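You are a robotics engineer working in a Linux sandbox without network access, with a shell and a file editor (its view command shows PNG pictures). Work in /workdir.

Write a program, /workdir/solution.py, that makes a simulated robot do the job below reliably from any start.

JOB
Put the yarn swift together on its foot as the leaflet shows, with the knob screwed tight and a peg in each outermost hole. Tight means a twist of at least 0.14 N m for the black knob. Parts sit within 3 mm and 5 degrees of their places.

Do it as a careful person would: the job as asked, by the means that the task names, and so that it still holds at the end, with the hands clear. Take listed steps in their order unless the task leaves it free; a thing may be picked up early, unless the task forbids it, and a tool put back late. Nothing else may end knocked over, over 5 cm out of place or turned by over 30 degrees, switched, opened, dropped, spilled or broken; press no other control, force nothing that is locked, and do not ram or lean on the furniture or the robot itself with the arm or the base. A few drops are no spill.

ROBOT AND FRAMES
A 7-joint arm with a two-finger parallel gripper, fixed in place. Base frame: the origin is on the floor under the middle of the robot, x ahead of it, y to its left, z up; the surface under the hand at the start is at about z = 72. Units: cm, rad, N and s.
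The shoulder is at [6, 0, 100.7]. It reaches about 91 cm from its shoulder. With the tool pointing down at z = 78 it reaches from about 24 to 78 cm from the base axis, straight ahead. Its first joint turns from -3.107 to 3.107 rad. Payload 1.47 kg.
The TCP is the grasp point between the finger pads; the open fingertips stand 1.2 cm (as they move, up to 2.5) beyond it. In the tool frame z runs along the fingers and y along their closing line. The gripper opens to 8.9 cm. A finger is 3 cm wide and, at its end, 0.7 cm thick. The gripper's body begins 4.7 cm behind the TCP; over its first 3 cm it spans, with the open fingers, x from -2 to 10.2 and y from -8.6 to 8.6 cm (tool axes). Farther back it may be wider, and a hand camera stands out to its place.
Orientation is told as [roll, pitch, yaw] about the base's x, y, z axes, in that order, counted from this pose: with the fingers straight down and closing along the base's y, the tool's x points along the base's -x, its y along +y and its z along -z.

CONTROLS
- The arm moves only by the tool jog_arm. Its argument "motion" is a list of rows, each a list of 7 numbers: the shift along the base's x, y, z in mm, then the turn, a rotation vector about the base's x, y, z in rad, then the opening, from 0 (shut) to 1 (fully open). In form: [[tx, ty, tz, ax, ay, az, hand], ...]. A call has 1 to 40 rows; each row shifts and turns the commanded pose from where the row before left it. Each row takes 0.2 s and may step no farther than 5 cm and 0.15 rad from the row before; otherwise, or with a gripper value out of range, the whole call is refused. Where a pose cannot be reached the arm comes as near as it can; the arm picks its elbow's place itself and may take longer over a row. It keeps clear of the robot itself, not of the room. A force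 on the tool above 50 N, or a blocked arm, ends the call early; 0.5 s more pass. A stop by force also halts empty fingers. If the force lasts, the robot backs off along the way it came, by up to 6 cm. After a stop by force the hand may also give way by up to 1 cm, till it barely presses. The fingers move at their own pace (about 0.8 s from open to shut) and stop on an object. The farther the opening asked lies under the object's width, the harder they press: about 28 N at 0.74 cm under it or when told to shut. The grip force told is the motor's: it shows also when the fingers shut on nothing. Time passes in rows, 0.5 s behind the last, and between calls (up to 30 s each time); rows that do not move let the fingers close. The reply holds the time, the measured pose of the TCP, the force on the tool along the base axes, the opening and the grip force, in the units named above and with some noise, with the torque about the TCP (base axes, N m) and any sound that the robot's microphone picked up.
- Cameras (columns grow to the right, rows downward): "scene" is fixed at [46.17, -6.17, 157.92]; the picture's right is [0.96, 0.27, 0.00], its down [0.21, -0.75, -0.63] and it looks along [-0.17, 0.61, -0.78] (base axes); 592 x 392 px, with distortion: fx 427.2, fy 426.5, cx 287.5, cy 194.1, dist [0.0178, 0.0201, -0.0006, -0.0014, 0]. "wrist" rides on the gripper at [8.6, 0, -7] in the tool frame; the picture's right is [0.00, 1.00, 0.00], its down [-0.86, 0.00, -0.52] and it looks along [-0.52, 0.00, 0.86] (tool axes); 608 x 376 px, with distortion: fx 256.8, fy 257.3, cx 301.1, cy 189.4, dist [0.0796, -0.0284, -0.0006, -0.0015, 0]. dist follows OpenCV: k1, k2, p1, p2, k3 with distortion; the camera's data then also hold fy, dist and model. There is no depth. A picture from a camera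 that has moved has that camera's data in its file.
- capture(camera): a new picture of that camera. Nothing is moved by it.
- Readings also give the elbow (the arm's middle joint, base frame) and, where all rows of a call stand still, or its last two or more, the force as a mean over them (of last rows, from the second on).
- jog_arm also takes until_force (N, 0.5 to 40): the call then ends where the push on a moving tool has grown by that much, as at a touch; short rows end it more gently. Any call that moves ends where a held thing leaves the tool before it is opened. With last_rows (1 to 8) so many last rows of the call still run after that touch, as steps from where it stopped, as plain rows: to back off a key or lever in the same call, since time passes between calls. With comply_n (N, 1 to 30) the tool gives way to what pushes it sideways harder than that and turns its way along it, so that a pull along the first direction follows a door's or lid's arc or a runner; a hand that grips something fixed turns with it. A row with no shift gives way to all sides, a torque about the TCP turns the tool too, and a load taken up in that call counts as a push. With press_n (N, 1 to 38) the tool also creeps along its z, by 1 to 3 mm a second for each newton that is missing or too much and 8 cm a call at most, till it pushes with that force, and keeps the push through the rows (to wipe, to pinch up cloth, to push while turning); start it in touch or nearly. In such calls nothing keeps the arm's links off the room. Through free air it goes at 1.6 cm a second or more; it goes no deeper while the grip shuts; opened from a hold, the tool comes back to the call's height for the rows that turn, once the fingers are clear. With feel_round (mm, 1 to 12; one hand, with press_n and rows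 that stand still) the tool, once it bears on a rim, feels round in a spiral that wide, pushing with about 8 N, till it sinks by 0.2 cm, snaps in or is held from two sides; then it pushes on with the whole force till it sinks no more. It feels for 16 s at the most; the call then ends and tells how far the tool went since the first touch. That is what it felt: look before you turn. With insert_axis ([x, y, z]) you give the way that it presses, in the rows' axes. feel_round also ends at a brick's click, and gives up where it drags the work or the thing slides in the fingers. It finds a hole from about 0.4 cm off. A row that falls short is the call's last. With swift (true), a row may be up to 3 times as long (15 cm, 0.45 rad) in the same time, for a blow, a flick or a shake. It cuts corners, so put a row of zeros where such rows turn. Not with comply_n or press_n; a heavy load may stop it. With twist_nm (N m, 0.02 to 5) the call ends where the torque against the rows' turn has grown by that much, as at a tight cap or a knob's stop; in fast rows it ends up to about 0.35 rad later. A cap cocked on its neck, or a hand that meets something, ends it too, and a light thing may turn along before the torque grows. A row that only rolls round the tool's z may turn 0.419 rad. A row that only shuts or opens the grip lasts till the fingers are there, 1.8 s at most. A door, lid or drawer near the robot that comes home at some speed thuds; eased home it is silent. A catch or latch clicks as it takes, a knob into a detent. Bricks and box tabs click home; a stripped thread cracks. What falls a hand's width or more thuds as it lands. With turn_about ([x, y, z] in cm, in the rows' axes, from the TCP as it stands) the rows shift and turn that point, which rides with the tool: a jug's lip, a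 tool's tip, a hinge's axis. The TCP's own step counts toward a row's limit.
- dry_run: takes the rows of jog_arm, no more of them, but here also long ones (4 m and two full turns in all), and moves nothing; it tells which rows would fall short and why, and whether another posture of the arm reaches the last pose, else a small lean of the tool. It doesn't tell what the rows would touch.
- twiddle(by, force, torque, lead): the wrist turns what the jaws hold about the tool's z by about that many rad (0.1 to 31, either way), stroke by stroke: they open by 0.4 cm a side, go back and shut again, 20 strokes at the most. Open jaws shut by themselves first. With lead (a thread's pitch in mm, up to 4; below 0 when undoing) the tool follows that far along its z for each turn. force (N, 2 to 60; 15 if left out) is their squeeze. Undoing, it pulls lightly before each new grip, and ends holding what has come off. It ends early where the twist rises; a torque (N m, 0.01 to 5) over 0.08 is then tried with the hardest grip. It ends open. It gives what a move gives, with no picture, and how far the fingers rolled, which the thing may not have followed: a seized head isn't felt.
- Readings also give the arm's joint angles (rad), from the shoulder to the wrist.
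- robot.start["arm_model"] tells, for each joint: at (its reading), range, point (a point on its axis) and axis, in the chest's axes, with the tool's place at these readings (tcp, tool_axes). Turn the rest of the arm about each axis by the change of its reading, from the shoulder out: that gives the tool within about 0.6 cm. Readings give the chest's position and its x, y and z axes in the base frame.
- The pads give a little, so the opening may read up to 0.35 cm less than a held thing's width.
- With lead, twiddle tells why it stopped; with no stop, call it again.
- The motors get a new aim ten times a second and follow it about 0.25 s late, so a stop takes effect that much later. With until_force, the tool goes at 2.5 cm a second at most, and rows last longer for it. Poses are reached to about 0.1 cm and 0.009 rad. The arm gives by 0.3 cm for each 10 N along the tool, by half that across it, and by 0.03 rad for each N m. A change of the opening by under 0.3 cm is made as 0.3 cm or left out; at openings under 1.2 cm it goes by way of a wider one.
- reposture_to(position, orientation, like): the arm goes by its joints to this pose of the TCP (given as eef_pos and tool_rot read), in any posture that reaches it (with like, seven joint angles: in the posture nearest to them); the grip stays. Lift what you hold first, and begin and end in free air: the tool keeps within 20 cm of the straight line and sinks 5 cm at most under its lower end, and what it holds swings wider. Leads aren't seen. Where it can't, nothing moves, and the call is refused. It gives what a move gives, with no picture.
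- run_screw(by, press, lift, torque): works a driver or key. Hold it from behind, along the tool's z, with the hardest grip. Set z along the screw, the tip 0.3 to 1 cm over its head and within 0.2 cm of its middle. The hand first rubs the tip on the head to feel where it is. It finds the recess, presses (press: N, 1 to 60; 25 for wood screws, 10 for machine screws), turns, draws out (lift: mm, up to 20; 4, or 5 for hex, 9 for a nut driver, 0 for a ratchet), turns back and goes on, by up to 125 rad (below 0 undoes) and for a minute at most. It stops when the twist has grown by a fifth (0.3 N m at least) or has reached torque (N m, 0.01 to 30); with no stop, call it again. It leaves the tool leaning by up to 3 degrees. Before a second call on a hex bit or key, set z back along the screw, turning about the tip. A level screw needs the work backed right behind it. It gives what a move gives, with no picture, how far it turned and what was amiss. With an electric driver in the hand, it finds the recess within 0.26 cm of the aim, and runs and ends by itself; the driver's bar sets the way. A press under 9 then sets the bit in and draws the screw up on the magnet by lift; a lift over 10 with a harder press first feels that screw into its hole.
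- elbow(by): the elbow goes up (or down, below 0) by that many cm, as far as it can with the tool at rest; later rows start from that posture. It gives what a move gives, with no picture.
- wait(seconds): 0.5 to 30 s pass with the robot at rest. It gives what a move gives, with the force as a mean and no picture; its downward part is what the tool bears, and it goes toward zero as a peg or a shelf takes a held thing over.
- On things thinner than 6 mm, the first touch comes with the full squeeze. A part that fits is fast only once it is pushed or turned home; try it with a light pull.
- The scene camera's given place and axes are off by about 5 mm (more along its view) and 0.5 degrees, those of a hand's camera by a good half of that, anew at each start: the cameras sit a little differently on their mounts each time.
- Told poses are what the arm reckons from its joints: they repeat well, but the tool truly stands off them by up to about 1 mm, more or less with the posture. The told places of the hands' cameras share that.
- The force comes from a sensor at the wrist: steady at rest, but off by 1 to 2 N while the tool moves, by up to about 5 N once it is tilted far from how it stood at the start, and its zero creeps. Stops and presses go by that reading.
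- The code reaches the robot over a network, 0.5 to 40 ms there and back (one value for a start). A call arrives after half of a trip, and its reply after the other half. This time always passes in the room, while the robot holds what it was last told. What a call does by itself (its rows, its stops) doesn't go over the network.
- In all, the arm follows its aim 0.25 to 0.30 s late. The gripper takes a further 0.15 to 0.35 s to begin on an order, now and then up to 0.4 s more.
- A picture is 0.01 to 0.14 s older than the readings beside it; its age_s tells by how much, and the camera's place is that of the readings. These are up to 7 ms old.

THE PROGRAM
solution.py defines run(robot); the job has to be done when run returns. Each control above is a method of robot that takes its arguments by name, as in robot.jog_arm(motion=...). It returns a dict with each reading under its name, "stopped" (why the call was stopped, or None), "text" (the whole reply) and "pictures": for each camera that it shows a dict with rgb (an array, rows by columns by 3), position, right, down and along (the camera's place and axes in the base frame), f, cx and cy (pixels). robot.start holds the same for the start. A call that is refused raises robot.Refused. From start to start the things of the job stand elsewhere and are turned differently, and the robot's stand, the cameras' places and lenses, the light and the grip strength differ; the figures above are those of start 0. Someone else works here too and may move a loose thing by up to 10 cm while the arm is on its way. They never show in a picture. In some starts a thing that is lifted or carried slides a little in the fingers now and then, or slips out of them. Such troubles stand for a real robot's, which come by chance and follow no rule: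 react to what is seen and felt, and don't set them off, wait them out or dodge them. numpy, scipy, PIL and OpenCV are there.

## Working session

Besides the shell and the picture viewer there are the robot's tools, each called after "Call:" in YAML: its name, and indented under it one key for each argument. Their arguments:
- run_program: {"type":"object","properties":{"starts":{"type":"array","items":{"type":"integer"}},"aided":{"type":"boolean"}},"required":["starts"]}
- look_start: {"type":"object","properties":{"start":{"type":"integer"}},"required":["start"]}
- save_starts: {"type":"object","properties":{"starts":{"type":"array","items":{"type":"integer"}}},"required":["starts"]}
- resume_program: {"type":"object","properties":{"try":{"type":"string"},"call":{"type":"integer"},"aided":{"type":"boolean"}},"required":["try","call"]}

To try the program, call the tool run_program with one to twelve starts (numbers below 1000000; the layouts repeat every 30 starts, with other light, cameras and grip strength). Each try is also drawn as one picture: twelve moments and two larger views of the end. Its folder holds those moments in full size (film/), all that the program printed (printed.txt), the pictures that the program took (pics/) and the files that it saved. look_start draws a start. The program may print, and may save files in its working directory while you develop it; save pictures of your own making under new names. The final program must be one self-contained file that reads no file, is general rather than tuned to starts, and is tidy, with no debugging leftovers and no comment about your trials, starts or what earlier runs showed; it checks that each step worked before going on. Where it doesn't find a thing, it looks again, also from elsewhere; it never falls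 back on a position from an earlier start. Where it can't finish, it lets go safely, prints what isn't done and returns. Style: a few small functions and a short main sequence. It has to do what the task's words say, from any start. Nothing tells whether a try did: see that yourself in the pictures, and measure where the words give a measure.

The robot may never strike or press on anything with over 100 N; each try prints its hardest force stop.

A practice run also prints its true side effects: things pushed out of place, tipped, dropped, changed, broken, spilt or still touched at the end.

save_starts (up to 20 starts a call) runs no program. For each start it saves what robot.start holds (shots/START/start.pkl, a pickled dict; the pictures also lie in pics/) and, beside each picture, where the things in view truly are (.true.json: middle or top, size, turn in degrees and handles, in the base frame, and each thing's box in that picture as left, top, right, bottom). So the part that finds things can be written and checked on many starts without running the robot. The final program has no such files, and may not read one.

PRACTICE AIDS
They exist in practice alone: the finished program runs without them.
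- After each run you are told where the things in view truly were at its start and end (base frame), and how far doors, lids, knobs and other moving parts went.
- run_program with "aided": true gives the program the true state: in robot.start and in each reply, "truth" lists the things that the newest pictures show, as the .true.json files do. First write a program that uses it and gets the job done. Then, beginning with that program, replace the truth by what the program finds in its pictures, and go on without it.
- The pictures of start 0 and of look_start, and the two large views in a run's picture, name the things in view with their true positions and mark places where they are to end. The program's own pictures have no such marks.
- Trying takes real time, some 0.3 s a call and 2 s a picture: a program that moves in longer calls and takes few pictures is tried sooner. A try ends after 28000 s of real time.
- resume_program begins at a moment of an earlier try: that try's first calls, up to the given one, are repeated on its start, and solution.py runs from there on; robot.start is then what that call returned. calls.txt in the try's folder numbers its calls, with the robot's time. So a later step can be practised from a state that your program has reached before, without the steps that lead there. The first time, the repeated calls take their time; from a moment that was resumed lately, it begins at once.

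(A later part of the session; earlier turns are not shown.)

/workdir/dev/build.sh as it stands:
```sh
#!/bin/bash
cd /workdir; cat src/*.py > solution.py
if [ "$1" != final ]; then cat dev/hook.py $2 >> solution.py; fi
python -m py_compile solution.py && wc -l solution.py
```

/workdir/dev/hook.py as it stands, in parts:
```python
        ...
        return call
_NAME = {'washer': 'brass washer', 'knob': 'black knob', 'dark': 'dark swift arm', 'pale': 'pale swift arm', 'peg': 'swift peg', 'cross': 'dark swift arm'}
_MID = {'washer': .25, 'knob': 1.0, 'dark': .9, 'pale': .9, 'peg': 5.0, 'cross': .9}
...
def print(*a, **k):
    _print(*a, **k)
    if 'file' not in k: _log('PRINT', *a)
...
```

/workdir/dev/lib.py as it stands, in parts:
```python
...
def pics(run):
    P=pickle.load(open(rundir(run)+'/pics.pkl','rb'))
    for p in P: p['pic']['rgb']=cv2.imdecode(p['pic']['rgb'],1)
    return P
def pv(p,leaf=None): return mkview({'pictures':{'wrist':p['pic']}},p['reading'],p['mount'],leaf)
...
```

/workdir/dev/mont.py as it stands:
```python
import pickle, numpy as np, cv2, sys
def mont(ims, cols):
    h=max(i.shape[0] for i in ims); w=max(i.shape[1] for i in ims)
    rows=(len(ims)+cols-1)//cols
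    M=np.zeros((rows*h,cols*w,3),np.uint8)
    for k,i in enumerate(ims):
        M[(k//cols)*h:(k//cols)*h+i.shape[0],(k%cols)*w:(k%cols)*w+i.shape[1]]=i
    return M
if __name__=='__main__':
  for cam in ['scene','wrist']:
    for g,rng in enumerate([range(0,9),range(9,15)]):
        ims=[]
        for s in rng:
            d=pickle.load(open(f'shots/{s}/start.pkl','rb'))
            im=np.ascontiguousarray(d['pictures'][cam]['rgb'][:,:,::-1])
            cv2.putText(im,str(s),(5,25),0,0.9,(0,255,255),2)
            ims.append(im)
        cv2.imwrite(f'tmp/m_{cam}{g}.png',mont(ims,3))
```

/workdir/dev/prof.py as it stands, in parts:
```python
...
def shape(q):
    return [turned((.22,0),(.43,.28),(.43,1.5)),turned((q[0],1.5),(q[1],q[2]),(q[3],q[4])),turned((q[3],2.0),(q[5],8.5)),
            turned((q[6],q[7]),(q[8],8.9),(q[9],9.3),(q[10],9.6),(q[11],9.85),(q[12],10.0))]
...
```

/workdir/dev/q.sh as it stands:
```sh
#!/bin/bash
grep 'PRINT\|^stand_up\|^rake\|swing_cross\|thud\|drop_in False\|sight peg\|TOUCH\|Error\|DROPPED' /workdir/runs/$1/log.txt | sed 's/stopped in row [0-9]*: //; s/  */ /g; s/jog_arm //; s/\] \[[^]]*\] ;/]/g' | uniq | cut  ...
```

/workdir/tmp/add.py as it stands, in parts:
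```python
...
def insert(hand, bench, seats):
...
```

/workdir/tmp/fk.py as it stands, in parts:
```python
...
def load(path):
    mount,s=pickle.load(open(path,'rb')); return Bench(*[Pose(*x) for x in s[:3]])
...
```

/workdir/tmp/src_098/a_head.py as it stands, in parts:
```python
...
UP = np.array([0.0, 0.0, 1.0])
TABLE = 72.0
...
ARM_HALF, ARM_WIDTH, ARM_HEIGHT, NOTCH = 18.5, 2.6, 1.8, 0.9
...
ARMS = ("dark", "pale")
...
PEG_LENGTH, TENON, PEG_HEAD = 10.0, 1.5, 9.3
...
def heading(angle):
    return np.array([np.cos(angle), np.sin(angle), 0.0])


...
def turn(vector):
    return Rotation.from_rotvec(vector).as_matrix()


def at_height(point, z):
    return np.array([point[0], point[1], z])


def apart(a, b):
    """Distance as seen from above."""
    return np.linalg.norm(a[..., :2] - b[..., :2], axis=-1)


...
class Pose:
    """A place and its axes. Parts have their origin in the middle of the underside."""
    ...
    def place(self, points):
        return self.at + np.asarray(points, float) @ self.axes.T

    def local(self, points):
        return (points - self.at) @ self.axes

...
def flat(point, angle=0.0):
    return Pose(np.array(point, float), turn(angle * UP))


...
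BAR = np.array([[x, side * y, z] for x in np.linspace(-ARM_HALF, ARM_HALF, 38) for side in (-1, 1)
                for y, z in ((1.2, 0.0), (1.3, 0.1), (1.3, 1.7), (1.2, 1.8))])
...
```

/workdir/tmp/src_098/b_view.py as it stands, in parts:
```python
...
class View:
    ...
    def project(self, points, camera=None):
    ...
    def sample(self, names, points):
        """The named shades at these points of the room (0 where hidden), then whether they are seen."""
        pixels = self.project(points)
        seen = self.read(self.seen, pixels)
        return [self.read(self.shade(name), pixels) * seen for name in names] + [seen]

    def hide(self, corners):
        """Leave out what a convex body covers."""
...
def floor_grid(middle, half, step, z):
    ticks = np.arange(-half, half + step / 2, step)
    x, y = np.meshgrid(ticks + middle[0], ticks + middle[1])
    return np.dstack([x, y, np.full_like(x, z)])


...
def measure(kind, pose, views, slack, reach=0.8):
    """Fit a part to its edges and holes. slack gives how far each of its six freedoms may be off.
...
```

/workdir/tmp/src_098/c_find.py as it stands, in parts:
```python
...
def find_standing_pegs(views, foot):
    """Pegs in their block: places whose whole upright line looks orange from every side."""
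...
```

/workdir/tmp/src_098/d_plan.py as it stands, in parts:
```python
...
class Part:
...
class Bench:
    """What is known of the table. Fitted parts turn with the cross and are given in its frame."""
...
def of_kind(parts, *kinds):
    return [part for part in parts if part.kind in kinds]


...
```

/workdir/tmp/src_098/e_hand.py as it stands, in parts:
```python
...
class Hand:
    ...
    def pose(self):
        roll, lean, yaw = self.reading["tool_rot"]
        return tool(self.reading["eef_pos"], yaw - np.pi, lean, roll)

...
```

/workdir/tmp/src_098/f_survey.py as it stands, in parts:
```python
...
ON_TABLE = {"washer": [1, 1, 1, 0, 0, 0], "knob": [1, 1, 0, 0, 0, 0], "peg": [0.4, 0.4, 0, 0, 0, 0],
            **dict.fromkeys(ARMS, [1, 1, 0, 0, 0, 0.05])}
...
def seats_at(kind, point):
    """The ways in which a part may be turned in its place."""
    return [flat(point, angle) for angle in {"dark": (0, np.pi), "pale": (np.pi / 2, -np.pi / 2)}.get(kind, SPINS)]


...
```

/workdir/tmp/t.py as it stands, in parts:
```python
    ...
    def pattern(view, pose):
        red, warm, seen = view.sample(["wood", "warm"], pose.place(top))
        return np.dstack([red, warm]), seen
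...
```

```bash
cd /workdir && dev/build.sh final && md5sum solution.py
cat tmp/wraps.py tmp/resume_peg.py tmp/stop.py dev/sum.sh; cat tmp/slips2.py; python tmp/slips2.py 2>&1 | tail -40
```

```text
1516 solution.py
d7ac8f0d692656bc4d5a2df4c29761bd  solution.py

_wrap('best_way', lambda r, *a: (r[0].at, tool_angles(r[0])))
_ap = approach
def approach(hand, bench, part, seats=None):
    r = _ap(hand, bench, part, seats)
    if part.pose.is_fallen: _log('    grip', np.round(rating(bench, r[0], 2.8, bench.obstacles(but=part)), 2), 'lean', np.round(tool_angles(r[0])[1], 1), 'h', np.round(part.pose.local(r[0].at)[2], 1))
    return r
def _run(robot):
    hand, bench = _load(robot, '/workdir/tmp/st.pkl')
    survey(hand, bench, 'peg')
    try: fit_all(hand, bench, 'peg')
    except Stuck as s: print(s)
_sv = survey
def survey(hand, bench, in_work=None):
    if _S.get('pegs', 0) and _S['pegs'] >= _S['k']:
        try: _sv(hand, bench, in_work)
        except Stuck as s: _log('STUCK', s)
        else:
            for a in (1, 2): overviews(hand, bench, a)
        _pk.dump((hand.mount, _dump(bench), bench.sockets), open('state_drop.pkl', 'wb')); raise Stuck('stop')
    _sv(hand, bench, in_work)
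#!/bin/bash
cd /workdir; date; python dev/pegs.py $1 | sed 's/ 0.0 0.0(/(/g; s/ 0.0(/(/g; s/The swift is put togethe/DONE/; s/([-0-9.]*)([-0-9.]*) OK//g; s/the peg has slid in the /slid/g'; python dev/leaf.py $1
for r in runs/$1_*; do echo -n "${r##*start}:$(sed -n '/STATE washer/,/STATE peg/p' $r/log.txt | grep '^pick\|sight_seat\|sank\|swing_cross\|put_down' | sed 's/^pick \(.\).*/ \1/; s/.*sight_seat.*/./; s/.*sank.*/f/; s/.*swing_cross.*/ SWING/; s/put_down/P/' | tr -d '\n') | "; done; echo
import glob,re,collections,numpy as np
seen={}; runs=set(); picks=collections.Counter()
for f in sorted(glob.glob('runs/0[3-9]*/log.txt')):
    t=open(f).read()
    if 'STATE washer' not in t: continue
    t=t.split('DROPPED')[0]
    s=f.split('start')[1].split('/')[0]; new=s not in runs; runs.add(s); kind=None; n=0; last=None
    for l in t.split('\n'):
        if l.startswith('pick '): kind=l.split()[1]; n+=1; picks[kind]+=new; last=None
        m=re.search(r'\[(\d+)\] jog_arm t=([\d.]+) \[([^\]]*)\]',l)
        if m:
            p=np.array(eval(m[3]))
            if last is None: last=(int(m[1]),float(m[2]),p)
            if 'held thing left' in l: seen.setdefault((s,kind,n),f"{kind} c+{int(m[1])-last[0]} dt {float(m[2])-last[1]:.1f} up {p[2]-last[2][2]:.0f} aside {np.linalg.norm((p-last[2])[:2]):.0f}")
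print(len(runs),picks); print('\n'.join(f'{k[0]} {v}' for k,v in seen.items()))
1 pale c+3 dt 5.4 up 10 aside 9
11 washer c+3 dt 4.8 up 9 aside 3
13 pale c+3 dt 4.6 up 10 aside 1
14 washer c+2 dt 3.0 up 3 aside 0
14 pale c+2 dt 2.9 up 3 aside 0
35 washer c+3 dt 5.1 up 9 aside 3
35 washer c+2 dt 3.6 up 3 aside 0
30 pale c+2 dt 3.5 up 3 aside 0
41 washer c+2 dt 3.1 up 3 aside 0
43 pale c+3 dt 5.1 up 10 aside 3
36 dark c+2 dt 3.0 up 3 aside 0
94 dark c+3 dt 5.3 up 10 aside 7
120 dark c+3 dt 4.8 up 10 aside 0
131 dark c+3 dt 4.8 up 10 aside 2
150 dark c+2 dt 2.8 up 3 aside 0
152 pale c+3 dt 4.8 up 10 aside 1
156 knob c+126 dt 293.7 up 9 aside 9
156 peg c+3 dt 7.6 up 10 aside 30
182 washer c+3 dt 5.7 up 9 aside 17
183 washer c+3 dt 5.0 up 9 aside 5
218 dark c+2 dt 3.4 up 3 aside 0
220 dark c+3 dt 5.7 up 10 aside 6
193 pale c+3 dt 4.6 up 10 aside 1
217 pale c+3 dt 4.7 up 10 aside 1
217 peg c+3 dt 7.8 up 10 aside 13
251 dark c+2 dt 2.9 up 3 aside 0
281 washer c+3 dt 4.8 up 9 aside 5
281 washer c+3 dt 5.3 up 10 aside 2
281 washer c+11 dt 18.9 up 9 aside 17
281 washer c+3 dt 5.6 up 10 aside 6
282 dark c+3 dt 4.9 up 10 aside 2
75 dark c+3 dt 5.4 up 10 aside 3
75 pale c+3 dt 5.0 up 10 aside 3
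77 washer c+3 dt 5.6 up 9 aside 13
77 pale c+3 dt 5.0 up 10 aside 3
78 pale c+3 dt 5.0 up 10 aside 3
83 dark c+2 dt 3.1 up 3 aside 0
83 dark c+3 dt 4.7 up 10 aside 1
83 peg c+3 dt 8.2 up 9 aside 10
84 pale c+3 dt 4.8 up 10 aside 1
```

```bash
cd /workdir && cat > tmp/cs.py <<'EOF'
import sys; sys.path.insert(0,'dev')
from lib import *
runs=['099_start75','099_start76','099_start77','099_start78','099_start79','099_start83','099_start84','099_start309','099_start80','090_start277','090_start281','090_start282','090_start275','090_start272']
for r in runs:
    P=pics(r)
    T={}
    for p in P[-6:]:
        for t in p['truth'] or []:
            if t['name']=='swift peg' and not (t['tilt']<3 and t['centre'][2] in(77.5,83.0,82.9,83.1)): T[tuple(np.round(t['centre']))]=t
    print(r,len(P))
    for t in T.values(): print('   ',{k:v for k,v in t.items() if k not in('name','box')})
EOF
python tmp/cs.py
```

```text
099_start75 100
    {'centre': [47.8, 20.4, 73.3], 'size': [1.8, 1.8, 10.0], 'yaw': -114.0, 'tilt': 91, 'foot_top_z': [72.1, 74.4]}
099_start76 60
    {'centre': [41.0, 45.3, 72.9], 'size': [1.8, 1.8, 10.0], 'yaw': -177.0, 'tilt': 90, 'foot_top_z': [71.6, 74.2]}
    {'centre': [19.5, 30.5, 0.9], 'size': [1.8, 1.8, 10.0], 'yaw': -124.0, 'tilt': 90, 'foot_top_z': [-0.1, 1.9]}
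    {'centre': [45.1, 48.8, 72.9], 'size': [1.8, 1.8, 10.0], 'yaw': 148.0, 'tilt': 90, 'foot_top_z': [71.7, 74.0]}
099_start77 61
    {'centre': [64.1, 36.5, 72.9], 'size': [1.8, 1.8, 10.0], 'yaw': 42.0, 'tilt': 90, 'foot_top_z': [71.9, 73.9]}
099_start78 57
    {'centre': [46.2, 46.0, 76.8], 'size': [1.8, 1.8, 10.0], 'yaw': -49.0, 'tilt': 22, 'foot_top_z': [71.7, 81.8]}
099_start79 49
    {'centre': [54.8, 39.1, 72.9], 'size': [1.8, 1.8, 10.0], 'yaw': -69.0, 'tilt': 90, 'foot_top_z': [71.7, 74.1]}
099_start83 76
    {'centre': [50.6, 47.7, 72.9], 'size': [1.8, 1.8, 10.0], 'yaw': 96.0, 'tilt': 90, 'foot_top_z': [71.6, 74.1]}
    {'centre': [50.4, 41.1, 72.9], 'size': [1.8, 1.8, 10.0], 'yaw': 93.0, 'tilt': 90, 'foot_top_z': [71.8, 74.0]}
099_start84 96
    {'centre': [54.2, 41.9, 84.5], 'size': [1.8, 1.8, 10.0], 'yaw': 0.0, 'tilt': 0, 'foot_top_z': [79.5, 89.5]}
099_start309 50
    {'centre': [45.2, 34.8, 77.0], 'size': [1.8, 1.8, 10.0], 'yaw': -67.0, 'tilt': 1, 'foot_top_z': [72.0, 82.0]}
099_start80 55
090_start277 124
    {'centre': [45.1, 31.1, 73.1], 'size': [1.8, 1.8, 10.0], 'yaw': 33.0, 'tilt': 93, 'foot_top_z': [71.7, 74.5]}
090_start281 205
    {'centre': [46.8, 51.5, 77.0], 'size': [1.8, 1.8, 10.0], 'yaw': -16.0, 'tilt': 0, 'foot_top_z': [72.0, 82.0]}
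090_start282 130
    {'centre': [54.9, 46.9, 76.8], 'size': [1.8, 1.8, 10.0], 'yaw': -18.0, 'tilt': 22, 'foot_top_z': [71.7, 81.8]}
090_start275 124
    {'centre': [42.1, 80.3, 72.9], 'size': [1.8, 1.8, 10.0], 'yaw': -175.0, 'tilt': 90, 'foot_top_z': [71.6, 74.2]}
090_start272 176
    {'centre': [41.2, 56.1, 72.9], 'size': [1.8, 1.8, 10.0], 'yaw': 116.0, 'tilt': 90, 'foot_top_z': [71.8, 73.9]}
    {'centre': [56.1, 40.3, 81.6], 'size': [1.8, 1.8, 10.0], 'yaw': -51.0, 'tilt': 1, 'foot_top_z': [76.5, 86.6]}
```

```bash
cd /workdir && cat > tmp/cs2.py <<'EOF'
import sys; sys.path.insert(0,'dev')
from lib import *
cases=[('099_start75',[47.8,20.4,73.3]),('099_start78',[46.2,46,76.8]),('099_start84',[54.2,41.9,84.5]),('099_start309',[45.2,34.8,77]),('090_start277',[45.1,31.1,73.1]),('090_start282',[54.9,46.9,76.8])]
rows=[]
for r,c in cases:
    P=pics(r); row=[]
    n=[p for p in P if any(t['name']=='swift peg' and np.linalg.norm(np.array(t['centre'])-c)<.6 for t in p['truth'] or [])]
    for p in n[:3]:
        v=pv(p); u=v.project(np.array(c,float)); im=cv2.copyMakeBorder(p['pic']['rgb'][:,:,::-1],80,80,80,80,0)
        x,y=np.clip(u,[0,0],[607,375]).astype(int); row.append(cv2.resize(im[y+15:y+145,x+15:x+145][::-1,::-1],None,fx=1.6,fy=1.6))
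    while len(row)<3: row.append(0*row[0])
    rows.append(np.hstack(row))
cv2.imwrite('tmp/a.png',np.vstack([np.hstack(rows[i:i+2]) for i in (0,2,4)]))
EOF
python tmp/cs2.py
```

```text
(no output)
```

View /workdir/tmp/a.png

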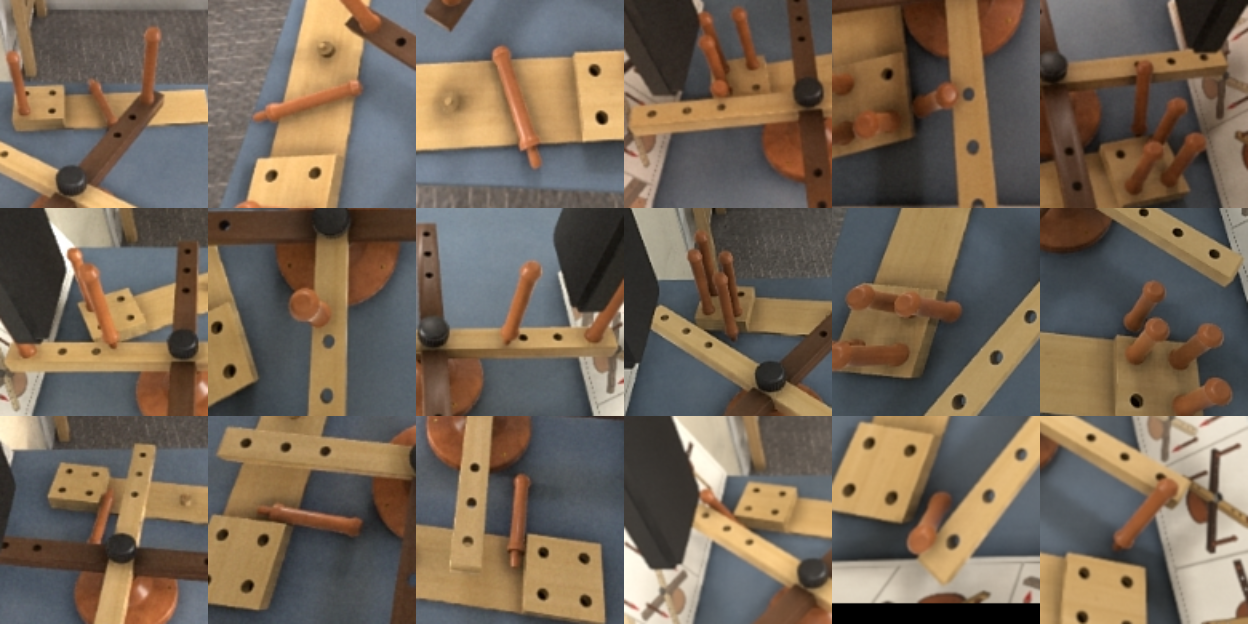

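```bash
cd /workdir && nproc && free -g | head -2 && cat > dev/mksurveys.py <<'EOF'
"""Collect overview triples with truth into data/surveys.pkl"""
import sys; sys.path.insert(0,'dev')
from lib import *
import os
out=[]
for d in sorted(glob.glob('runs/0[5-9]*')):
    b=d.split('/')[1][:3]
    if b not in ('057','062','070','076','085','090','092','099') or not os.path.exists(d+'/state_peg.pkl') or not os.path.exists(d+'/pics.pkl'): continue
    P=pickle.load(open(d+'/pics.pkl','rb'))
    mount,s=pickle.load(open(d+'/state_peg.pkl','rb'))[:2]
    ov=[p['reading']['gripper_width']>8.5 and p['reading']['eef_pos'][2]>94 and p['load'] is None and np.any(p['mount']) for p in P]
    i=0
    while i+2<len(P):
        if all(ov[i:i+3]) and abs(P[i+1]['reading']['tool_rot'][1]-.12)<.02 and P[i]['truth']:
            out.append(dict(run=d[5:],i=i,n=P[i]['n'],foot=s[0],leaf=s[2],pics=P[i:i+3])); i+=3
        else: i+=1
pickle.dump(out,open('data/surveys.pkl','wb')); print(len(out))
EOF
python dev/mksurveys.py; ls -la data/surveys.pkl; df -h /workdir | tail -1
```

```text
2
               total        used        free      shared  buff/cache   available
Mem:               3           0           3           0           0           3
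1185
-rw-r--r-- 1 agent agent 1248847477 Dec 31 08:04 data/surveys.pkl
/dev/vda        252G   17G   65G  21% /
```

```bash
cd /workdir && rm data/surveys.pkl && cat > dev/surveys.py <<'EOF'
"""Iterate over overview triples with truth: (name, bench, loose true pegs)"""
import sys; sys.path.insert(0,'dev')
import lib
from lib import *
import os
def surveys(pattern, only_pegs=False):
    for d in sorted(sum((glob.glob('runs/'+p) for p in pattern.split(',')),[])):
        if not os.path.exists(d+'/state_peg.pkl') or not os.path.exists(d+'/pics.pkl'): continue
        P=pickle.load(open(d+'/pics.pkl','rb'))
        mount,s=pickle.load(open(d+'/state_peg.pkl','rb'))[:2]
        ov=[p['reading']['gripper_width']>8.5 and p['reading']['eef_pos'][2]>94 and p['load'] is None and np.any(p['mount']) for p in P]
        i=0
        while i+2<len(P):
            if not(all(ov[i:i+3]) and abs(P[i+1]['reading']['tool_rot'][1]-.12)<.02 and P[i]['truth']): i+=1; continue
            T=[]
            for p in P[max(i-0,0):i+3]:
                for t in p['truth']:
                    if 'centre' in t and not any(u['name']==t['name'] and np.linalg.norm(np.subtract(u['centre'],t['centre']))<.7 for u in T): T.append(t)
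            yield_=(d[5:],i,P[i]['n'],s,T,P[i:i+3]); i+=3
            yield yield_
def bench_of(s,T,P):
    b=Bench(*[Pose(*x) for x in s[:3]])
    arms=[t for t in T if 'swift arm' in t['name'] and t['centre'][2]>78]
    for t in arms:
        if 'dark' in t['name']: b.cross=flat(b.cross.at,np.radians(t['yaw']+90))
    b.fitted=[Part(k,seats_at(k,0*UP)[0]) for k in ARMS if any(k in t['name'] for t in arms)]
    loose=[]
    for t in T:
        if t['name']=='swift peg':
            c=np.array(t['centre'])
            if abs(c[2]-83)<.6 and t['tilt']<6 and abs(apart(c,b.foot.at)-16.2)<.8: b.fitted.append(Part('peg',flat(b.cross.local(at_height(c,78.0)))))
            elif c[2]>70: loose.append(t)
    b.views=[]
    for p in P:
        if p['pic']['rgb'].ndim<3: p['pic']['rgb']=cv2.imdecode(p['pic']['rgb'],1)
        v=pv(p,b.leaflet)
        for arm in of_kind(b.fitted,*ARMS): v.hide((b.cross@arm.pose).place(BAR[abs(BAR[:,0])==ARM_HALF]))
        b.views.append(v)
    return b,loose
def odd(t): return not(t['tilt']<4 and abs(t['centre'][2]-77.5)<.15)
EOF
cat > tmp/fp.py <<'EOF'
import sys; sys.path.insert(0,'dev')
from surveys import *
def orange_share(views, points):
    orange, seen = np.sum([view.sample(["orange"], points) for view in views], axis=0)
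    return orange.sum(-1) / np.maximum(seen.sum(-1), 2 * points.shape[-2])
LINE=np.outer(np.linspace(1,9,9),UP)
def find_pegs(views, foot):
    grid = np.vstack([floor_grid(foot.at, 45, 0.5, z).reshape(-1,3) for z in TABLE+np.arange(0.8,15,0.7)])
    grid = grid[apart(grid,foot.at)>6.5]
    mids = np.vstack([g[orange_share(views, g[:,None])>0.6] for g in np.array_split(grid,40)])
    return mids
for run,i,n,s,T,P in surveys('099_start78,099_start84,099_start75,092_start253'):
    b,loose=bench_of(s,T,P)
    if len(of_kind(b.fitted,*ARMS))<2: continue
    t0=time.time(); m=find_pegs(b.views,b.foot)
    print(run,i,len(loose),[t['centre'] for t in loose if odd(t)],len(m),round(time.time()-t0,1))
EOF
python tmp/fp.py
```

```text
092_start253 27 4 [] 948 0.3
092_start253 34 4 [] 990 0.3
092_start253 45 3 [] 721 0.3
092_start253 56 2 [] 524 0.3
092_start253 67 1 [] 306 0.3
092_start253 78 0 [] 187 0.3
099_start75 45 4 [] 911 0.3
099_start75 52 4 [] 895 0.3
099_start75 66 3 [] 712 0.3
099_start75 77 2 [] 558 0.3
099_start75 85 2 [] 572 0.3
099_start75 91 2 [[47.8, 20.4, 73.3]] 560 0.3
099_start75 94 2 [[47.8, 20.4, 73.3]] 434 0.3
099_start75 97 2 [[47.8, 20.4, 73.3]] 230 0.3
099_start78 35 4 [] 755 0.3
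099_start78 42 4 [] 768 0.3
099_start78 48 4 [[46.2, 46.0, 76.8]] 768 0.3
099_start78 51 4 [[46.2, 46.0, 76.8]] 897 0.3
099_start78 54 4 [[46.2, 46.0, 76.8]] 173 0.2
099_start84 35 4 [] 1064 0.3
099_start84 41 4 [] 1091 0.3
099_start84 48 4 [] 1066 0.3
099_start84 59 3 [] 721 0.3
099_start84 67 3 [] 733 0.3
099_start84 78 2 [] 494 0.3
099_start84 84 2 [[54.2, 41.9, 84.5]] 439 0.3
099_start84 87 2 [[54.2, 41.9, 84.5]] 228 0.3
099_start84 90 2 [[54.2, 41.9, 84.5]] 87 0.3
099_start84 93 2 [[54.2, 41.9, 84.5]] 264 0.3
```

```bash
cd /workdir && cat > tmp/fp.py <<'EOF'
import sys; sys.path.insert(0,'dev')
from surveys import *
def orange_share(views, lines):
    orange, seen = np.sum([view.sample(["orange"], lines) for view in views], axis=(0, -1))
    return orange / np.maximum(seen, 2 * lines.shape[-2])

TILTS = np.array([turn(tilt * heading(a)) for tilt in np.linspace(0, np.pi / 2, 10)
                  for a in np.linspace(0, 2 * np.pi, 1 + int(36 * np.sin(tilt)), endpoint=False)])
def find_pegs(views, foot):
    layers = [floor_grid(foot.at, 48, 0.5, z).reshape(-1, 1, 3) for z in TABLE + np.arange(0.8, 14, 0.7)]
    middles = np.vstack([layer[(orange_share(views, layer[:30000]) > 0.6)] if 0 else layer[np.concatenate([orange_share(views, l) for l in np.array_split(layer,2)]) > 0.6] for layer in layers])[:,0]
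    middles = middles[apart(middles, foot.at) > 6.5]
    if not len(middles): return []
    scores = np.array([orange_share(views, middles[:, None] + np.outer(np.linspace(-4.2, 4.2, 11), axes[:, 2])) for axes in TILTS])
    found = []
    for k in np.argsort(-scores.max(0)):
        axes = TILTS[scores[:, k].argmax()]
        if scores[:, k].max() > 0.6 and all(np.linalg.norm(peg.local(middles[k]) - np.clip(peg.local(middles[k]), 0, PEG_LENGTH * UP)) > 1.5 for peg,_ in found):
            found.append((Pose(middles[k] - PEG_LENGTH / 2 * axes[:, 2], axes),scores[:, k].max()))
    return found
if __name__=='__main__':
  for run,i,n,s,T,P in surveys(sys.argv[1]):
    b,loose=bench_of(s,T,P)
    if len(of_kind(b.fitted,*ARMS))<2 or not any(map(odd,loose)): continue
    t0=time.time(); m=find_pegs(b.views,b.foot)
    print(run,i,len(loose),[(t['centre'],t['tilt']) for t in loose if odd(t)],round(time.time()-t0,1))
    allp=[t for t in T if t['name']=='swift peg']
    print('     ',' | '.join(f"{sc:.2f} t{np.degrees(p.tilt):.0f} e{min(np.linalg.norm(p.place(5*UP)-t['centre']) for t in allp):.1f}{'*' if any(odd(t) and np.linalg.norm(p.place(5*UP)-t['centre'])<2 for t in loose) else ''}" for p,sc in m))
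EOF
python tmp/fp.py '099*'
```

```text
099_start309 41 4 [([45.2, 34.8, 77.0], 1)] 0.8
      1.00 t0 e0.7* | 1.00 t0 e1.0 | 1.00 t0 e0.3 | 1.00 t0 e0.9 | 0.90 t20 e1.4* | 0.90 t40 e5.3 | 0.87 t20 e7.1 | 0.85 t30 e1.8 | 0.81 t50 e4.3 | 0.80 t10 e4.6 | 0.79 t30 e3.1 | 0.79 t50 e2.0* | 0.78 t30 e4.9 | 0.76 t50 e3.4 | 0.76 t40 e9.0 | 0.75 t50 e4.8 | 0.73 t50 e2.8 | 0.73 t30 e1.6* | 0.72 t60 e2.2 | 0.70 t50 e2.3 | 0.66 t30 e5.9 | 0.66 t20 e3.6 | 0.65 t60 e7.5 | 0.63 t50 e5.2 | 0.63 t30 e2.4 | 0.61 t20 e6.7
099_start309 44 4 [([45.2, 34.8, 77.0], 1)] 0.8
      0.99 t0 e3.2 | 0.99 t10 e0.8* | 0.99 t0 e0.9 | 0.96 t10 e1.4 | 0.96 t10 e1.6 | 0.94 t30 e8.2 | 0.89 t40 e3.2 | 0.88 t20 e5.8 | 0.86 t30 e5.0 | 0.85 t50 e1.9* | 0.85 t0 e3.4 | 0.85 t30 e3.4 | 0.82 t10 e9.4 | 0.80 t40 e4.0 | 0.79 t40 e6.0 | 0.78 t40 e8.7 | 0.77 t30 e3.7 | 0.77 t0 e3.0 | 0.72 t20 e5.0 | 0.72 t40 e6.1 | 0.70 t40 e3.1 | 0.70 t20 e1.8 | 0.70 t20 e5.2 | 0.68 t40 e2.6 | 0.68 t40 e8.1 | 0.63 t60 e4.9
099_start309 47 4 [([45.2, 34.8, 77.0], 1)] 0.3
      0.98 t10 e0.5 | 0.97 t0 e0.7*
099_start75 91 2 [([47.8, 20.4, 73.3], 91)] 0.5
      0.99 t0 e0.3 | 0.99 t90 e0.6* | 0.92 t10 e1.1 | 0.81 t10 e1.1 | 0.78 t70 e1.7* | 0.73 t30 e5.1 | 0.72 t20 e1.0 | 0.69 t60 e3.3 | 0.67 t30 e1.7 | 0.67 t60 e3.5 | 0.65 t20 e3.4 | 0.63 t30 e2.5 | 0.63 t30 e2.3 | 0.62 t40 e5.2
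099_start75 94 2 [([47.8, 20.4, 73.3], 91)] 0.4
      1.00 t90 e0.6* | 0.94 t80 e1.0* | 0.94 t0 e0.9 | 0.80 t20 e10.8 | 0.77 t30 e4.5 | 0.77 t10 e9.6 | 0.75 t40 e2.8 | 0.72 t30 e3.5 | 0.72 t10 e1.7 | 0.65 t20 e1.7
099_start75 97 2 [([47.8, 20.4, 73.3], 91)] 0.3
      0.99 t90 e0.4* | 0.72 t20 e9.8 | 0.70 t10 e1.8 | 0.65 t50 e15.3 | 0.64 t70 e5.3 | 0.63 t20 e3.4
099_start76 48 3 [([41.0, 45.3, 72.9], 90), ([45.1, 48.8, 72.9], 90)] 0.4
      0.99 t90 e0.2* | 0.90 t40 e2.2 | 0.79 t70 e2.8 | 0.76 t40 e10.3 | 0.76 t40 e1.9 | 0.72 t50 e3.7 | 0.70 t40 e3.6 | 0.65 t60 e4.4 | 0.64 t50 e5.6
099_start76 51 3 [([41.0, 45.3, 72.9], 90), ([45.1, 48.8, 72.9], 90)] 0.4
      1.00 t90 e0.2* | 0.95 t10 e1.9* | 0.82 t10 e3.3 | 0.81 t10 e2.2 | 0.76 t40 e2.9 | 0.72 t20 e3.5 | 0.69 t30 e9.5 | 0.68 t20 e5.1 | 0.66 t40 e6.3 | 0.65 t50 e3.9 | 0.62 t20 e3.8
099_start76 54 3 [([41.0, 45.3, 72.9], 90), ([45.1, 48.8, 72.9], 90)] 0.4
      1.00 t90 e0.7* | 1.00 t90 e0.7* | 0.88 t30 e3.8 | 0.81 t20 e2.4 | 0.72 t70 e4.8 | 0.67 t50 e6.5
099_start76 57 3 [([41.0, 45.3, 72.9], 90), ([45.1, 48.8, 72.9], 90)] 0.4
      1.00 t90 e0.2* | 0.93 t20 e1.9* | 0.88 t10 e0.5 | 0.85 t20 e2.5 | 0.84 t40 e2.0* | 0.76 t60 e2.6 | 0.72 t50 e8.4 | 0.69 t30 e3.4 | 0.69 t30 e4.1 | 0.68 t30 e5.6 | 0.67 t40 e9.9 | 0.67 t40 e4.2 | 0.66 t30 e3.1 | 0.65 t30 e11.4 | 0.63 t70 e2.3
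099_start77 52 4 [([64.1, 36.5, 72.9], 90)] 0.7
      1.00 t0 e0.3 | 1.00 t90 e0.3* | 1.00 t0 e0.2 | 0.99 t0 e0.2 | 0.96 t50 e1.9* | 0.93 t20 e1.8 | 0.90 t80 e3.0 | 0.87 t50 e3.1 | 0.79 t0 e5.0 | 0.74 t30 e3.6 | 0.74 t40 e5.0 | 0.70 t50 e1.7 | 0.69 t20 e5.4 | 0.68 t20 e2.5 | 0.67 t40 e7.4 | 0.66 t60 e6.1 | 0.65 t20 e2.1 | 0.63 t50 e2.4 | 0.61 t30 e2.3 | 0.61 t20 e1.7
099_start77 55 4 [([64.1, 36.5, 72.9], 90)] 0.7
      1.00 t0 e0.2 | 0.99 t80 e0.7* | 0.99 t0 e1.0 | 0.94 t10 e1.8 | 0.89 t30 e7.5 | 0.87 t0 e1.3 | 0.85 t80 e2.3 | 0.85 t20 e5.1 | 0.83 t40 e4.6 | 0.82 t10 e9.4 | 0.78 t40 e8.4 | 0.78 t20 e2.2 | 0.75 t30 e2.5 | 0.74 t40 e2.4 | 0.70 t40 e4.1 | 0.69 t40 e5.0 | 0.69 t40 e3.2 | 0.68 t30 e2.4 | 0.68 t40 e8.3 | 0.67 t40 e7.0 | 0.67 t10 e4.6 | 0.67 t10 e6.1 | 0.66 t30 e9.2 | 0.62 t20 e1.9 | 0.60 t30 e2.7
099_start77 58 4 [([64.1, 36.5, 72.9], 90)] 0.3
      0.92 t10 e1.2 | 0.89 t10 e1.9 | 0.70 t90 e0.8*
099_start78 48 4 [([46.2, 46.0, 76.8], 22)] 0.6
      0.99 t0 e0.5 | 0.99 t0 e0.3 | 0.98 t0 e0.9 | 0.94 t10 e1.5* | 0.87 t30 e2.7 | 0.82 t10 e5.3 | 0.82 t30 e2.5 | 0.79 t80 e5.2 | 0.76 t10 e7.2 | 0.74 t30 e3.0 | 0.74 t10 e2.0* | 0.73 t90 e3.5 | 0.73 t30 e1.5 | 0.72 t40 e4.5 | 0.71 t40 e1.9 | 0.71 t30 e5.0 | 0.66 t20 e1.7 | 0.66 t20 e7.3 | 0.65 t20 e4.9
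099_start78 51 4 [([46.2, 46.0, 76.8], 22)] 0.6
      1.00 t30 e3.1 | 0.99 t30 e2.1 | 0.99 t0 e0.4 | 0.99 t20 e4.8 | 0.98 t0 e0.4 | 0.97 t20 e2.0 | 0.95 t20 e3.4 | 0.91 t40 e3.2 | 0.90 t30 e2.4 | 0.82 t20 e2.3 | 0.76 t40 e6.5 | 0.76 t50 e2.7 | 0.73 t60 e4.3 | 0.72 t40 e2.7 | 0.71 t40 e8.1
099_start78 54 4 [([46.2, 46.0, 76.8], 22)] 0.3
      0.82 t20 e0.7* | 0.80 t0 e1.3 | 0.79 t20 e2.2 | 0.75 t50 e2.1 | 0.67 t60 e6.9 | 0.64 t10 e4.8
099_start79 40 4 [([54.8, 39.1, 72.9], 90)] 0.7
      1.00 t0 e1.6 | 1.00 t0 e1.6 | 1.00 t90 e0.1* | 0.99 t0 e0.3 | 0.89 t30 e1.7 | 0.85 t10 e3.4 | 0.84 t50 e4.2 | 0.83 t10 e9.5 | 0.83 t40 e2.1 | 0.81 t40 e2.8 | 0.80 t0 e8.8 | 0.79 t50 e3.6 | 0.77 t40 e2.2 | 0.76 t20 e4.8 | 0.75 t40 e3.9 | 0.75 t10 e4.5 | 0.74 t20 e5.2 | 0.72 t30 e2.5 | 0.69 t30 e1.4 | 0.67 t30 e2.8 | 0.64 t20 e2.1 | 0.62 t20 e6.2
099_start79 43 4 [([54.8, 39.1, 72.9], 90)] 0.7
      1.00 t20 e3.1 | 1.00 t10 e0.5* | 1.00 t20 e2.2 | 0.99 t0 e0.4 | 0.98 t0 e0.4 | 0.94 t0 e4.9 | 0.92 t30 e3.4 | 0.90 t40 e3.1 | 0.88 t30 e3.2 | 0.85 t30 e1.4 | 0.81 t90 e1.1* | 0.80 t40 e2.6 | 0.78 t20 e2.1 | 0.75 t60 e2.5 | 0.75 t70 e3.8 | 0.71 t30 e5.9 | 0.70 t60 e3.5 | 0.69 t50 e5.3 | 0.67 t40 e4.1 | 0.62 t30 e6.7 | 0.61 t40 e3.1
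099_start79 46 4 [([54.8, 39.1, 72.9], 90)] 0.3
      0.83 t90 e1.0* | 0.77 t10 e2.1 | 0.72 t50 e3.9 | 0.70 t50 e1.9 | 0.69 t0 e4.5 | 0.63 t60 e1.7*
099_start83 53 4 [([50.4, 41.1, 72.9], 90)] 0.6
      1.00 t0 e0.2 | 0.99 t90 e0.4* | 0.99 t10 e0.3 | 0.98 t0 e0.2 | 0.94 t10 e3.7 | 0.89 t10 e3.3 | 0.82 t40 e2.9 | 0.75 t40 e4.4 | 0.75 t20 e8.7 | 0.74 t30 e1.7 | 0.72 t30 e1.8 | 0.72 t50 e3.4 | 0.70 t30 e2.4 | 0.67 t50 e11.4 | 0.67 t30 e3.8 | 0.65 t20 e3.5 | 0.65 t40 e2.3 | 0.64 t90 e4.8 | 0.60 t10 e3.5
099_start83 61 4 [([50.4, 41.1, 72.9], 90)] 0.6
      0.98 t90 e0.4* | 0.98 t0 e1.0 | 0.95 t0 e1.0 | 0.89 t10 e2.3 | 0.87 t10 e1.3 | 0.85 t10 e9.4 | 0.85 t10 e1.1 | 0.81 t70 e3.0 | 0.75 t20 e5.4 | 0.74 t30 e8.7 | 0.72 t60 e3.5 | 0.72 t40 e3.2 | 0.68 t50 e8.3 | 0.67 t0 e5.0 | 0.66 t60 e1.1 | 0.66 t50 e5.3 | 0.66 t20 e7.9 | 0.65 t30 e9.1 | 0.64 t20 e4.2
099_start83 67 4 [([50.6, 47.7, 72.9], 90), ([50.4, 41.1, 72.9], 90)] 0.5
      1.00 t10 e0.3 | 1.00 t90 e0.4* | 0.99 t0 e0.2 | 0.97 t10 e3.7 | 0.90 t20 e4.0 | 0.84 t40 e2.9 | 0.83 t30 e4.0 | 0.80 t20 e8.7 | 0.75 t30 e1.7 | 0.74 t30 e3.1 | 0.73 t90 e1.4* | 0.69 t50 e10.7 | 0.66 t40 e2.3 | 0.64 t90 e7.1 | 0.62 t30 e5.4 | 0.61 t30 e6.1 | 0.61 t40 e15.1
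099_start83 70 4 [([50.6, 47.7, 72.9], 90), ([50.4, 41.1, 72.9], 90)] 0.5
      0.99 t60 e0.4* | 0.95 t30 e8.5 | 0.95 t60 e6.5 | 0.94 t40 e3.2 | 0.93 t10 e9.9 | 0.90 t10 e0.2 | 0.89 t10 e2.4 | 0.88 t10 e3.5 | 0.87 t30 e3.1 | 0.87 t0 e0.7 | 0.86 t10 e8.4 | 0.85 t30 e4.7 | 0.80 t20 e11.5 | 0.74 t40 e2.4 | 0.72 t10 e3.9 | 0.64 t20 e7.7 | 0.61 t60 e1.1* | 0.61 t40 e2.4
099_start83 73 4 [([50.6, 47.7, 72.9], 90), ([50.4, 41.1, 72.9], 90)] 0.4
      1.00 t90 e0.2* | 0.87 t20 e4.2 | 0.74 t80 e5.8 | 0.72 t10 e1.9 | 0.71 t20 e4.0 | 0.68 t70 e4.5 | 0.67 t90 e0.5* | 0.66 t30 e2.2 | 0.64 t30 e9.2
099_start84 84 2 [([54.2, 41.9, 84.5], 0)] 0.4
      1.00 t0 e0.2* | 1.00 t0 e0.9 | 0.96 t0 e1.1 | 0.76 t30 e4.5 | 0.74 t30 e2.0 | 0.72 t30 e2.8 | 0.69 t10 e5.6 | 0.66 t40 e3.4 | 0.62 t20 e2.0
099_start84 87 2 [([54.2, 41.9, 84.5], 0)] 0.4
      1.00 t0 e1.0 | 0.95 t10 e1.7 | 0.77 t30 e2.0 | 0.75 t20 e2.8
099_start84 90 2 [([54.2, 41.9, 84.5], 0)] 0.3
      0.81 t30 e0.9 | 0.78 t10 e2.3
099_start84 93 2 [([54.2, 41.9, 84.5], 0)] 0.4
      0.98 t0 e0.4 | 0.95 t10 e1.1 | 0.89 t10 e0.2* | 0.74 t30 e2.2 | 0.74 t20 e1.8* | 0.69 t20 e2.8
```

```bash
cd /workdir && cat > tmp/fp2.py <<'EOF'
import sys; sys.path.insert(0,'dev')
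from surveys import *
FREE=[.5,.5,.5,.1,.1,0]
rows=[]
for run,i,n,s,T,P in surveys(sys.argv[1]):
    b,loose=bench_of(s,T,P)
    if len(of_kind(b.fitted,*ARMS))<2 or not loose: continue
    g=[x for x in find_standing_pegs(b.views,b.foot) if all(apart(x.at,b.cross.place(p.pose.at))>1.5 for p in of_kind(b.fitted,'peg'))]
    for x in g:
        p,sh=measure('peg',x,b.views,ON_TABLE['peg'],.8)
        if sh<.3: continue
        q,sq=measure('peg',p,b.views,FREE,.8)
        t=min(loose,key=lambda t:np.linalg.norm(p.place(5*UP)-t['centre'])); e=np.linalg.norm(p.place(5*UP)-t['centre'])
        rows.append((run,i,odd(t),e,sh,sq,np.degrees(q.tilt),q.place(9.3*UP)[2]-81.8,np.linalg.norm(q.place(5*UP)-t['centre'])))
        if odd(t) or e>.5: print(run,i,'odd' if odd(t) else 'ghost',t['centre'],t['tilt'],np.array(rows[-1][3:]))
A=np.array([r[3:] for r in rows if not r[2] and r[3]<=.5])
A=np.c_[A,A[:,2]-A[:,1]]
print(len(A),'e sh sq tilt dz efree gain'); print(np.percentile(A,[0,1,10,50,90,99,100],axis=0))
EOF
python tmp/fp2.py '099*,090*'
```

```text
090_start281 66 odd [46.8, 51.5, 77.0] 0 [ 0.5   1.    1.    0.55 -0.12  0.38]
090_start281 74 odd [46.8, 51.5, 77.0] 0 [ 0.5   1.    1.    0.65 -0.11  0.39]
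090_start281 85 odd [46.8, 51.5, 77.0] 0 [ 0.5   1.    1.    0.68 -0.11  0.39]
090_start281 96 odd [46.8, 51.5, 77.0] 0 [ 0.51  1.    1.    0.55 -0.09  0.43]
090_start281 104 odd [46.8, 51.5, 77.0] 0 [ 0.5   1.    1.    0.52 -0.13  0.38]
090_start281 115 odd [46.8, 51.5, 77.0] 0 [ 0.5   1.    1.    0.7  -0.07  0.44]
090_start281 121 odd [46.8, 51.5, 77.0] 0 [ 0.51  0.97  1.    0.82 -0.37  0.16]
090_start281 126 odd [46.8, 51.5, 77.0] 0 [ 0.5   1.    1.    0.46 -0.1   0.41]
090_start281 132 odd [46.8, 51.5, 77.0] 0 [ 0.51  0.93  1.    0.68 -0.37  0.14]
090_start281 137 odd [46.8, 51.5, 77.0] 0 [ 0.5   1.    1.    0.55 -0.15  0.35]
090_start281 143 odd [46.8, 51.5, 77.0] 0 [ 0.52  0.95  1.    0.69 -0.37  0.14]
090_start281 148 odd [46.8, 51.5, 77.0] 0 [ 0.5   1.    1.    0.43 -0.13  0.37]
090_start281 154 odd [46.8, 51.5, 77.0] 0 [ 0.51  0.96  1.    0.83 -0.34  0.16]
090_start281 157 odd [46.8, 51.5, 77.0] 0 [ 0.5   1.    1.    0.51 -0.08  0.42]
090_start281 160 odd [46.8, 51.5, 77.0] 0 [ 0.51  0.95  1.    0.79 -0.32  0.18]
090_start281 165 odd [46.8, 51.5, 77.0] 0 [ 0.5   1.    1.    0.6  -0.11  0.39]
090_start281 168 odd [46.8, 51.5, 77.0] 0 [ 0.52  0.95  1.    0.77 -0.36  0.15]
090_start281 176 odd [46.8, 51.5, 77.0] 0 [ 0.5   0.94  1.    0.81 -0.36  0.14]
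090_start281 179 odd [46.8, 51.5, 77.0] 0 [ 0.5   1.    1.    0.56 -0.14  0.36]
090_start281 182 odd [46.8, 51.5, 77.0] 0 [ 0.5   0.9   1.    0.89 -0.39  0.12]
090_start281 187 odd [46.8, 51.5, 77.0] 0 [ 0.5   1.    1.    0.62 -0.14  0.36]
090_start281 190 odd [46.8, 51.5, 77.0] 0 [ 0.51  0.92  1.    0.87 -0.41  0.09]
090_start281 193 odd [46.8, 51.5, 77.0] 0 [ 0.51  1.    1.    0.4  -0.2   0.3 ]
090_start281 196 odd [46.8, 51.5, 77.0] 0 [ 0.51  0.96  1.    0.83 -0.37  0.14]
090_start281 199 odd [46.8, 51.5, 77.0] 0 [ 0.5   1.    1.    0.52 -0.06  0.44]
090_start281 202 odd [46.8, 51.5, 77.0] 0 [ 0.5   0.96  1.    0.85 -0.38  0.12]
099_start309 41 odd [45.2, 34.8, 77.0] 1 [ 0.52  0.8   0.82  0.47 -0.33  0.22]
099_start309 44 odd [45.2, 34.8, 77.0] 1 [ 0.54  0.77  0.89  0.87 -0.42  0.14]
099_start309 47 odd [45.2, 34.8, 77.0] 1 [ 0.52  0.84  0.93  1.58 -0.41  0.13]
099_start78 48 odd [46.2, 46.0, 76.8] 22 [ 0.76  0.52  0.5   2.51 -0.26  0.48]
410 e sh sq tilt dz efree gain
[[ 0.01  0.64  0.66  0.03 -0.14  0.02 -0.05]
 [ 0.01  0.69  0.7   0.05 -0.1   0.03 -0.03]
 [ 0.04  0.79  0.79  0.16 -0.04  0.05 -0.01]
 [ 0.1   0.85  0.86  0.41  0.03  0.12  0.01]
 [ 0.2   0.94  0.94  0.67  0.1   0.21  0.03]
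 [ 0.25  0.97  0.97  1.08  0.17  0.27  0.08]
 [ 0.31  0.98  0.99  2.01  0.21  0.34  0.11]]
```

```bash
cd /workdir && dev/q.sh 090_start281 30; grep -n "DROPPED" runs/090_start281/log.txt; awk '/DROPPED/{f=1} f' runs/090_start281/log.txt | grep -v "is_seated\|pic \|views 3" | sed -n 60,90p | cut -c1-200
```

```text
PRINT no room to take the peg; looking again
 sight peg
 sight peg [46.88 51.46 72.5 ]
PRINT the peg is not where it was; looking again
 sight peg [46.81 51.52 72.5 ]
PRINT no room to take the peg; looking again
 sight peg
 sight peg [46.82 51.53 72.5 ]
PRINT no room to take the peg; looking again
 sight peg
 sight peg [46.89 51.46 72.5 ]
PRINT the peg is not where it was; looking again
 sight peg
 sight peg [46.89 51.45 72.5 ]
PRINT the peg is not where it was; looking again
 sight peg
 sight peg [46.8 51.5 72.5]
PRINT no room to take the peg; looking again
 sight peg
 sight peg [46.84 51.48 72.5 ]
PRINT the peg is not where it was; looking again
 sight peg
 sight peg [46.78 51.53 72.5 ]
PRINT no room to take the peg; looking again
 sight peg
 sight peg [46.85 51.47 72.5 ]
PRINT no room to take the peg; looking again
 sight peg
 sight peg [46.82 51.52 72.5 ]
PRINT Not done: peg (the peg does not go into its place)
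250:DROPPED 225
    measure peg [46.46 54.75 82.06] ang -54.7 tilt 0.3 moved [-0.01 -0.   -0.  ] share 0.75 views 1 | err [-0.02  0.07  0.06] truetilt 1
    measure pale [34.34 44.25 77.7 ] ang 45.5 tilt 0.0 moved [0.   0.06 0.  ] share 0.62 views 1 | err [0.04 0.05 0.  ] truetilt 0
    centred_on_hole [45.72 55.8  78.  ] shift [0.01 0.01 0.  ] False
    sight_hole [45.74 55.81 78.  ] shift [0.03 0.02 0.  ]
      peg at [-0.01 -0.01  1.87] face 80 arms [[77.7, 79.5], [77.7, 79.5]] pegs [(77.0, 0), (84.9, 1)]
    measure peg [45.8  55.71 79.83] ang -54.7 tilt 0.6 moved [ 0.07 -0.1  -0.04] share 0.77 views 1 | err [ 0.09  0.06 -0.07] truetilt 1
    measure peg [45.79 55.71 79.84] ang -54.7 tilt 0.7 moved [ 0.07 -0.09 -0.02] share 0.78 views 1 | err [ 0.08  0.07 -0.06] truetilt 1
    measure peg [45.58 56.05 80.97] ang -54.7 tilt 3.9 moved [ 0.43 -0.56  0.09] share 0.70 views 1 | err [-0.31  0.63  1.05] truetilt 1
    measure peg [45.34 56.37 81.99] ang -54.7 tilt 1.4 moved [ 0.18 -0.25  0.12] share 0.41 views 1 | err [-0.42  0.78  2.09] truetilt 1
    measure peg [45.21 56.62 82.61] ang -54.7 tilt 0.5 moved [ 0.05  0.01 -0.26] share 0.51 views 1 | err [-0.54  0.93  2.71] truetilt 1
    measure peg [44.87 56.86 83.78] ang -54.7 tilt 2.5 moved [-0.29  0.25 -0.09] share 0.38 views 1 | err [-0.64  1.05  3.87] truetilt 1
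    measure peg [44.61 57.15 84.78] ang -54.7 tilt 4.8 moved [-0.55  0.54 -0.09] share 0.48 views 1 | err [-0.75  1.2   4.86] truetilt 1
    measure peg [45.57 56.07 80.99] ang -54.7 tilt 2.2 moved [-0.16  0.27  0.12] share 0.40 views 1 | err [-0.05  0.2   1.08] truetilt 1
    measure peg [45.39 56.28 81.68] ang -54.7 tilt 3.4 moved [-0.34  0.48 -0.19] share 0.47 views 1 | err [-0.13  0.35  1.77] truetilt 1
    measure peg [45.12 56.54 82.92] ang -54.7 tilt 5.9 moved [-0.61  0.75  0.05] share 0.39 views 1 | err [-0.23  0.46  3.  ] truetilt 1
    measure peg [45.27 56.09 83.71] ang -54.7 tilt 3.4 moved [-0.46  0.29 -0.16] share 0.41 views 1 | err [-0.15  0.27  3.8 ] truetilt 1
    measure peg [45.41 56.08 84.85] ang -54.7 tilt 2.7 moved [-0.33  0.29 -0.02] share 0.38 views 1 | err [-0.1   0.24  4.94] truetilt 1
    measure peg [46.02 55.1  80.85] ang -54.7 tilt 2.1 moved [-0.29  0.11 -0.01] share 0.33 views 1 | err [ 0.5  -0.65  0.95] truetilt 1
    measure peg [46.11 55.01 82.07] ang -54.7 tilt 1.4 moved [-0.2   0.03  0.2 ] share 0.26 views 1 | err [ 0.53 -0.73  2.17] truetilt 1
    measure peg [45.93 55.24 82.77] ang -54.7 tilt 2.8 moved [-0.38  0.25 -0.1 ] share 0.29 views 1 | err [ 0.45 -0.58  2.86] truetilt 1
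    measure peg [46.   55.29 83.79] ang -54.7 tilt 2.6 moved [-0.31  0.31 -0.08] share 0.32 views 1 | err [ 0.46 -0.57  3.89] truetilt 1
    measure peg [46.   55.59 84.86] ang -54.6 tilt 4.0 moved [-0.31  0.61 -0.01] share 0.21 views 1 | err [ 0.46 -0.42  4.94] truetilt 1
  [277] jog_arm t=790.7 [45.75, 55.72, 89.01] F [0.4, -0.5, 0.1] w 1.68    
      peg at [-0.05 -0.01  0.97] face 80 arms [[77.7, 79.5], [77.7, 79.5]] pegs [(77.0, 0), (84.0, 1)]
    sag_between -0.02
  [279] jog_arm t=793.0 [45.76, 55.72, 88.69] F [0.4, -0.4, -0.2] w 1.68    
      peg at [-0.04 -0.01  0.65] face 80 arms [[77.7, 79.5], [77.7, 79.5]] pegs [(77.0, 0), (83.7, 0)]
    sag_between -0.06
  [281] jog_arm t=795.4 [45.8, 55.77, 88.32] F [0.5, -0.5, 0.3] w 1.68    
      peg at [-0.    0.04  0.28] face 80 arms [[77.7, 79.5], [77.7, 79.5]] pegs [(77.0, 0), (83.3, 0)]
    sag_between -0.07
```

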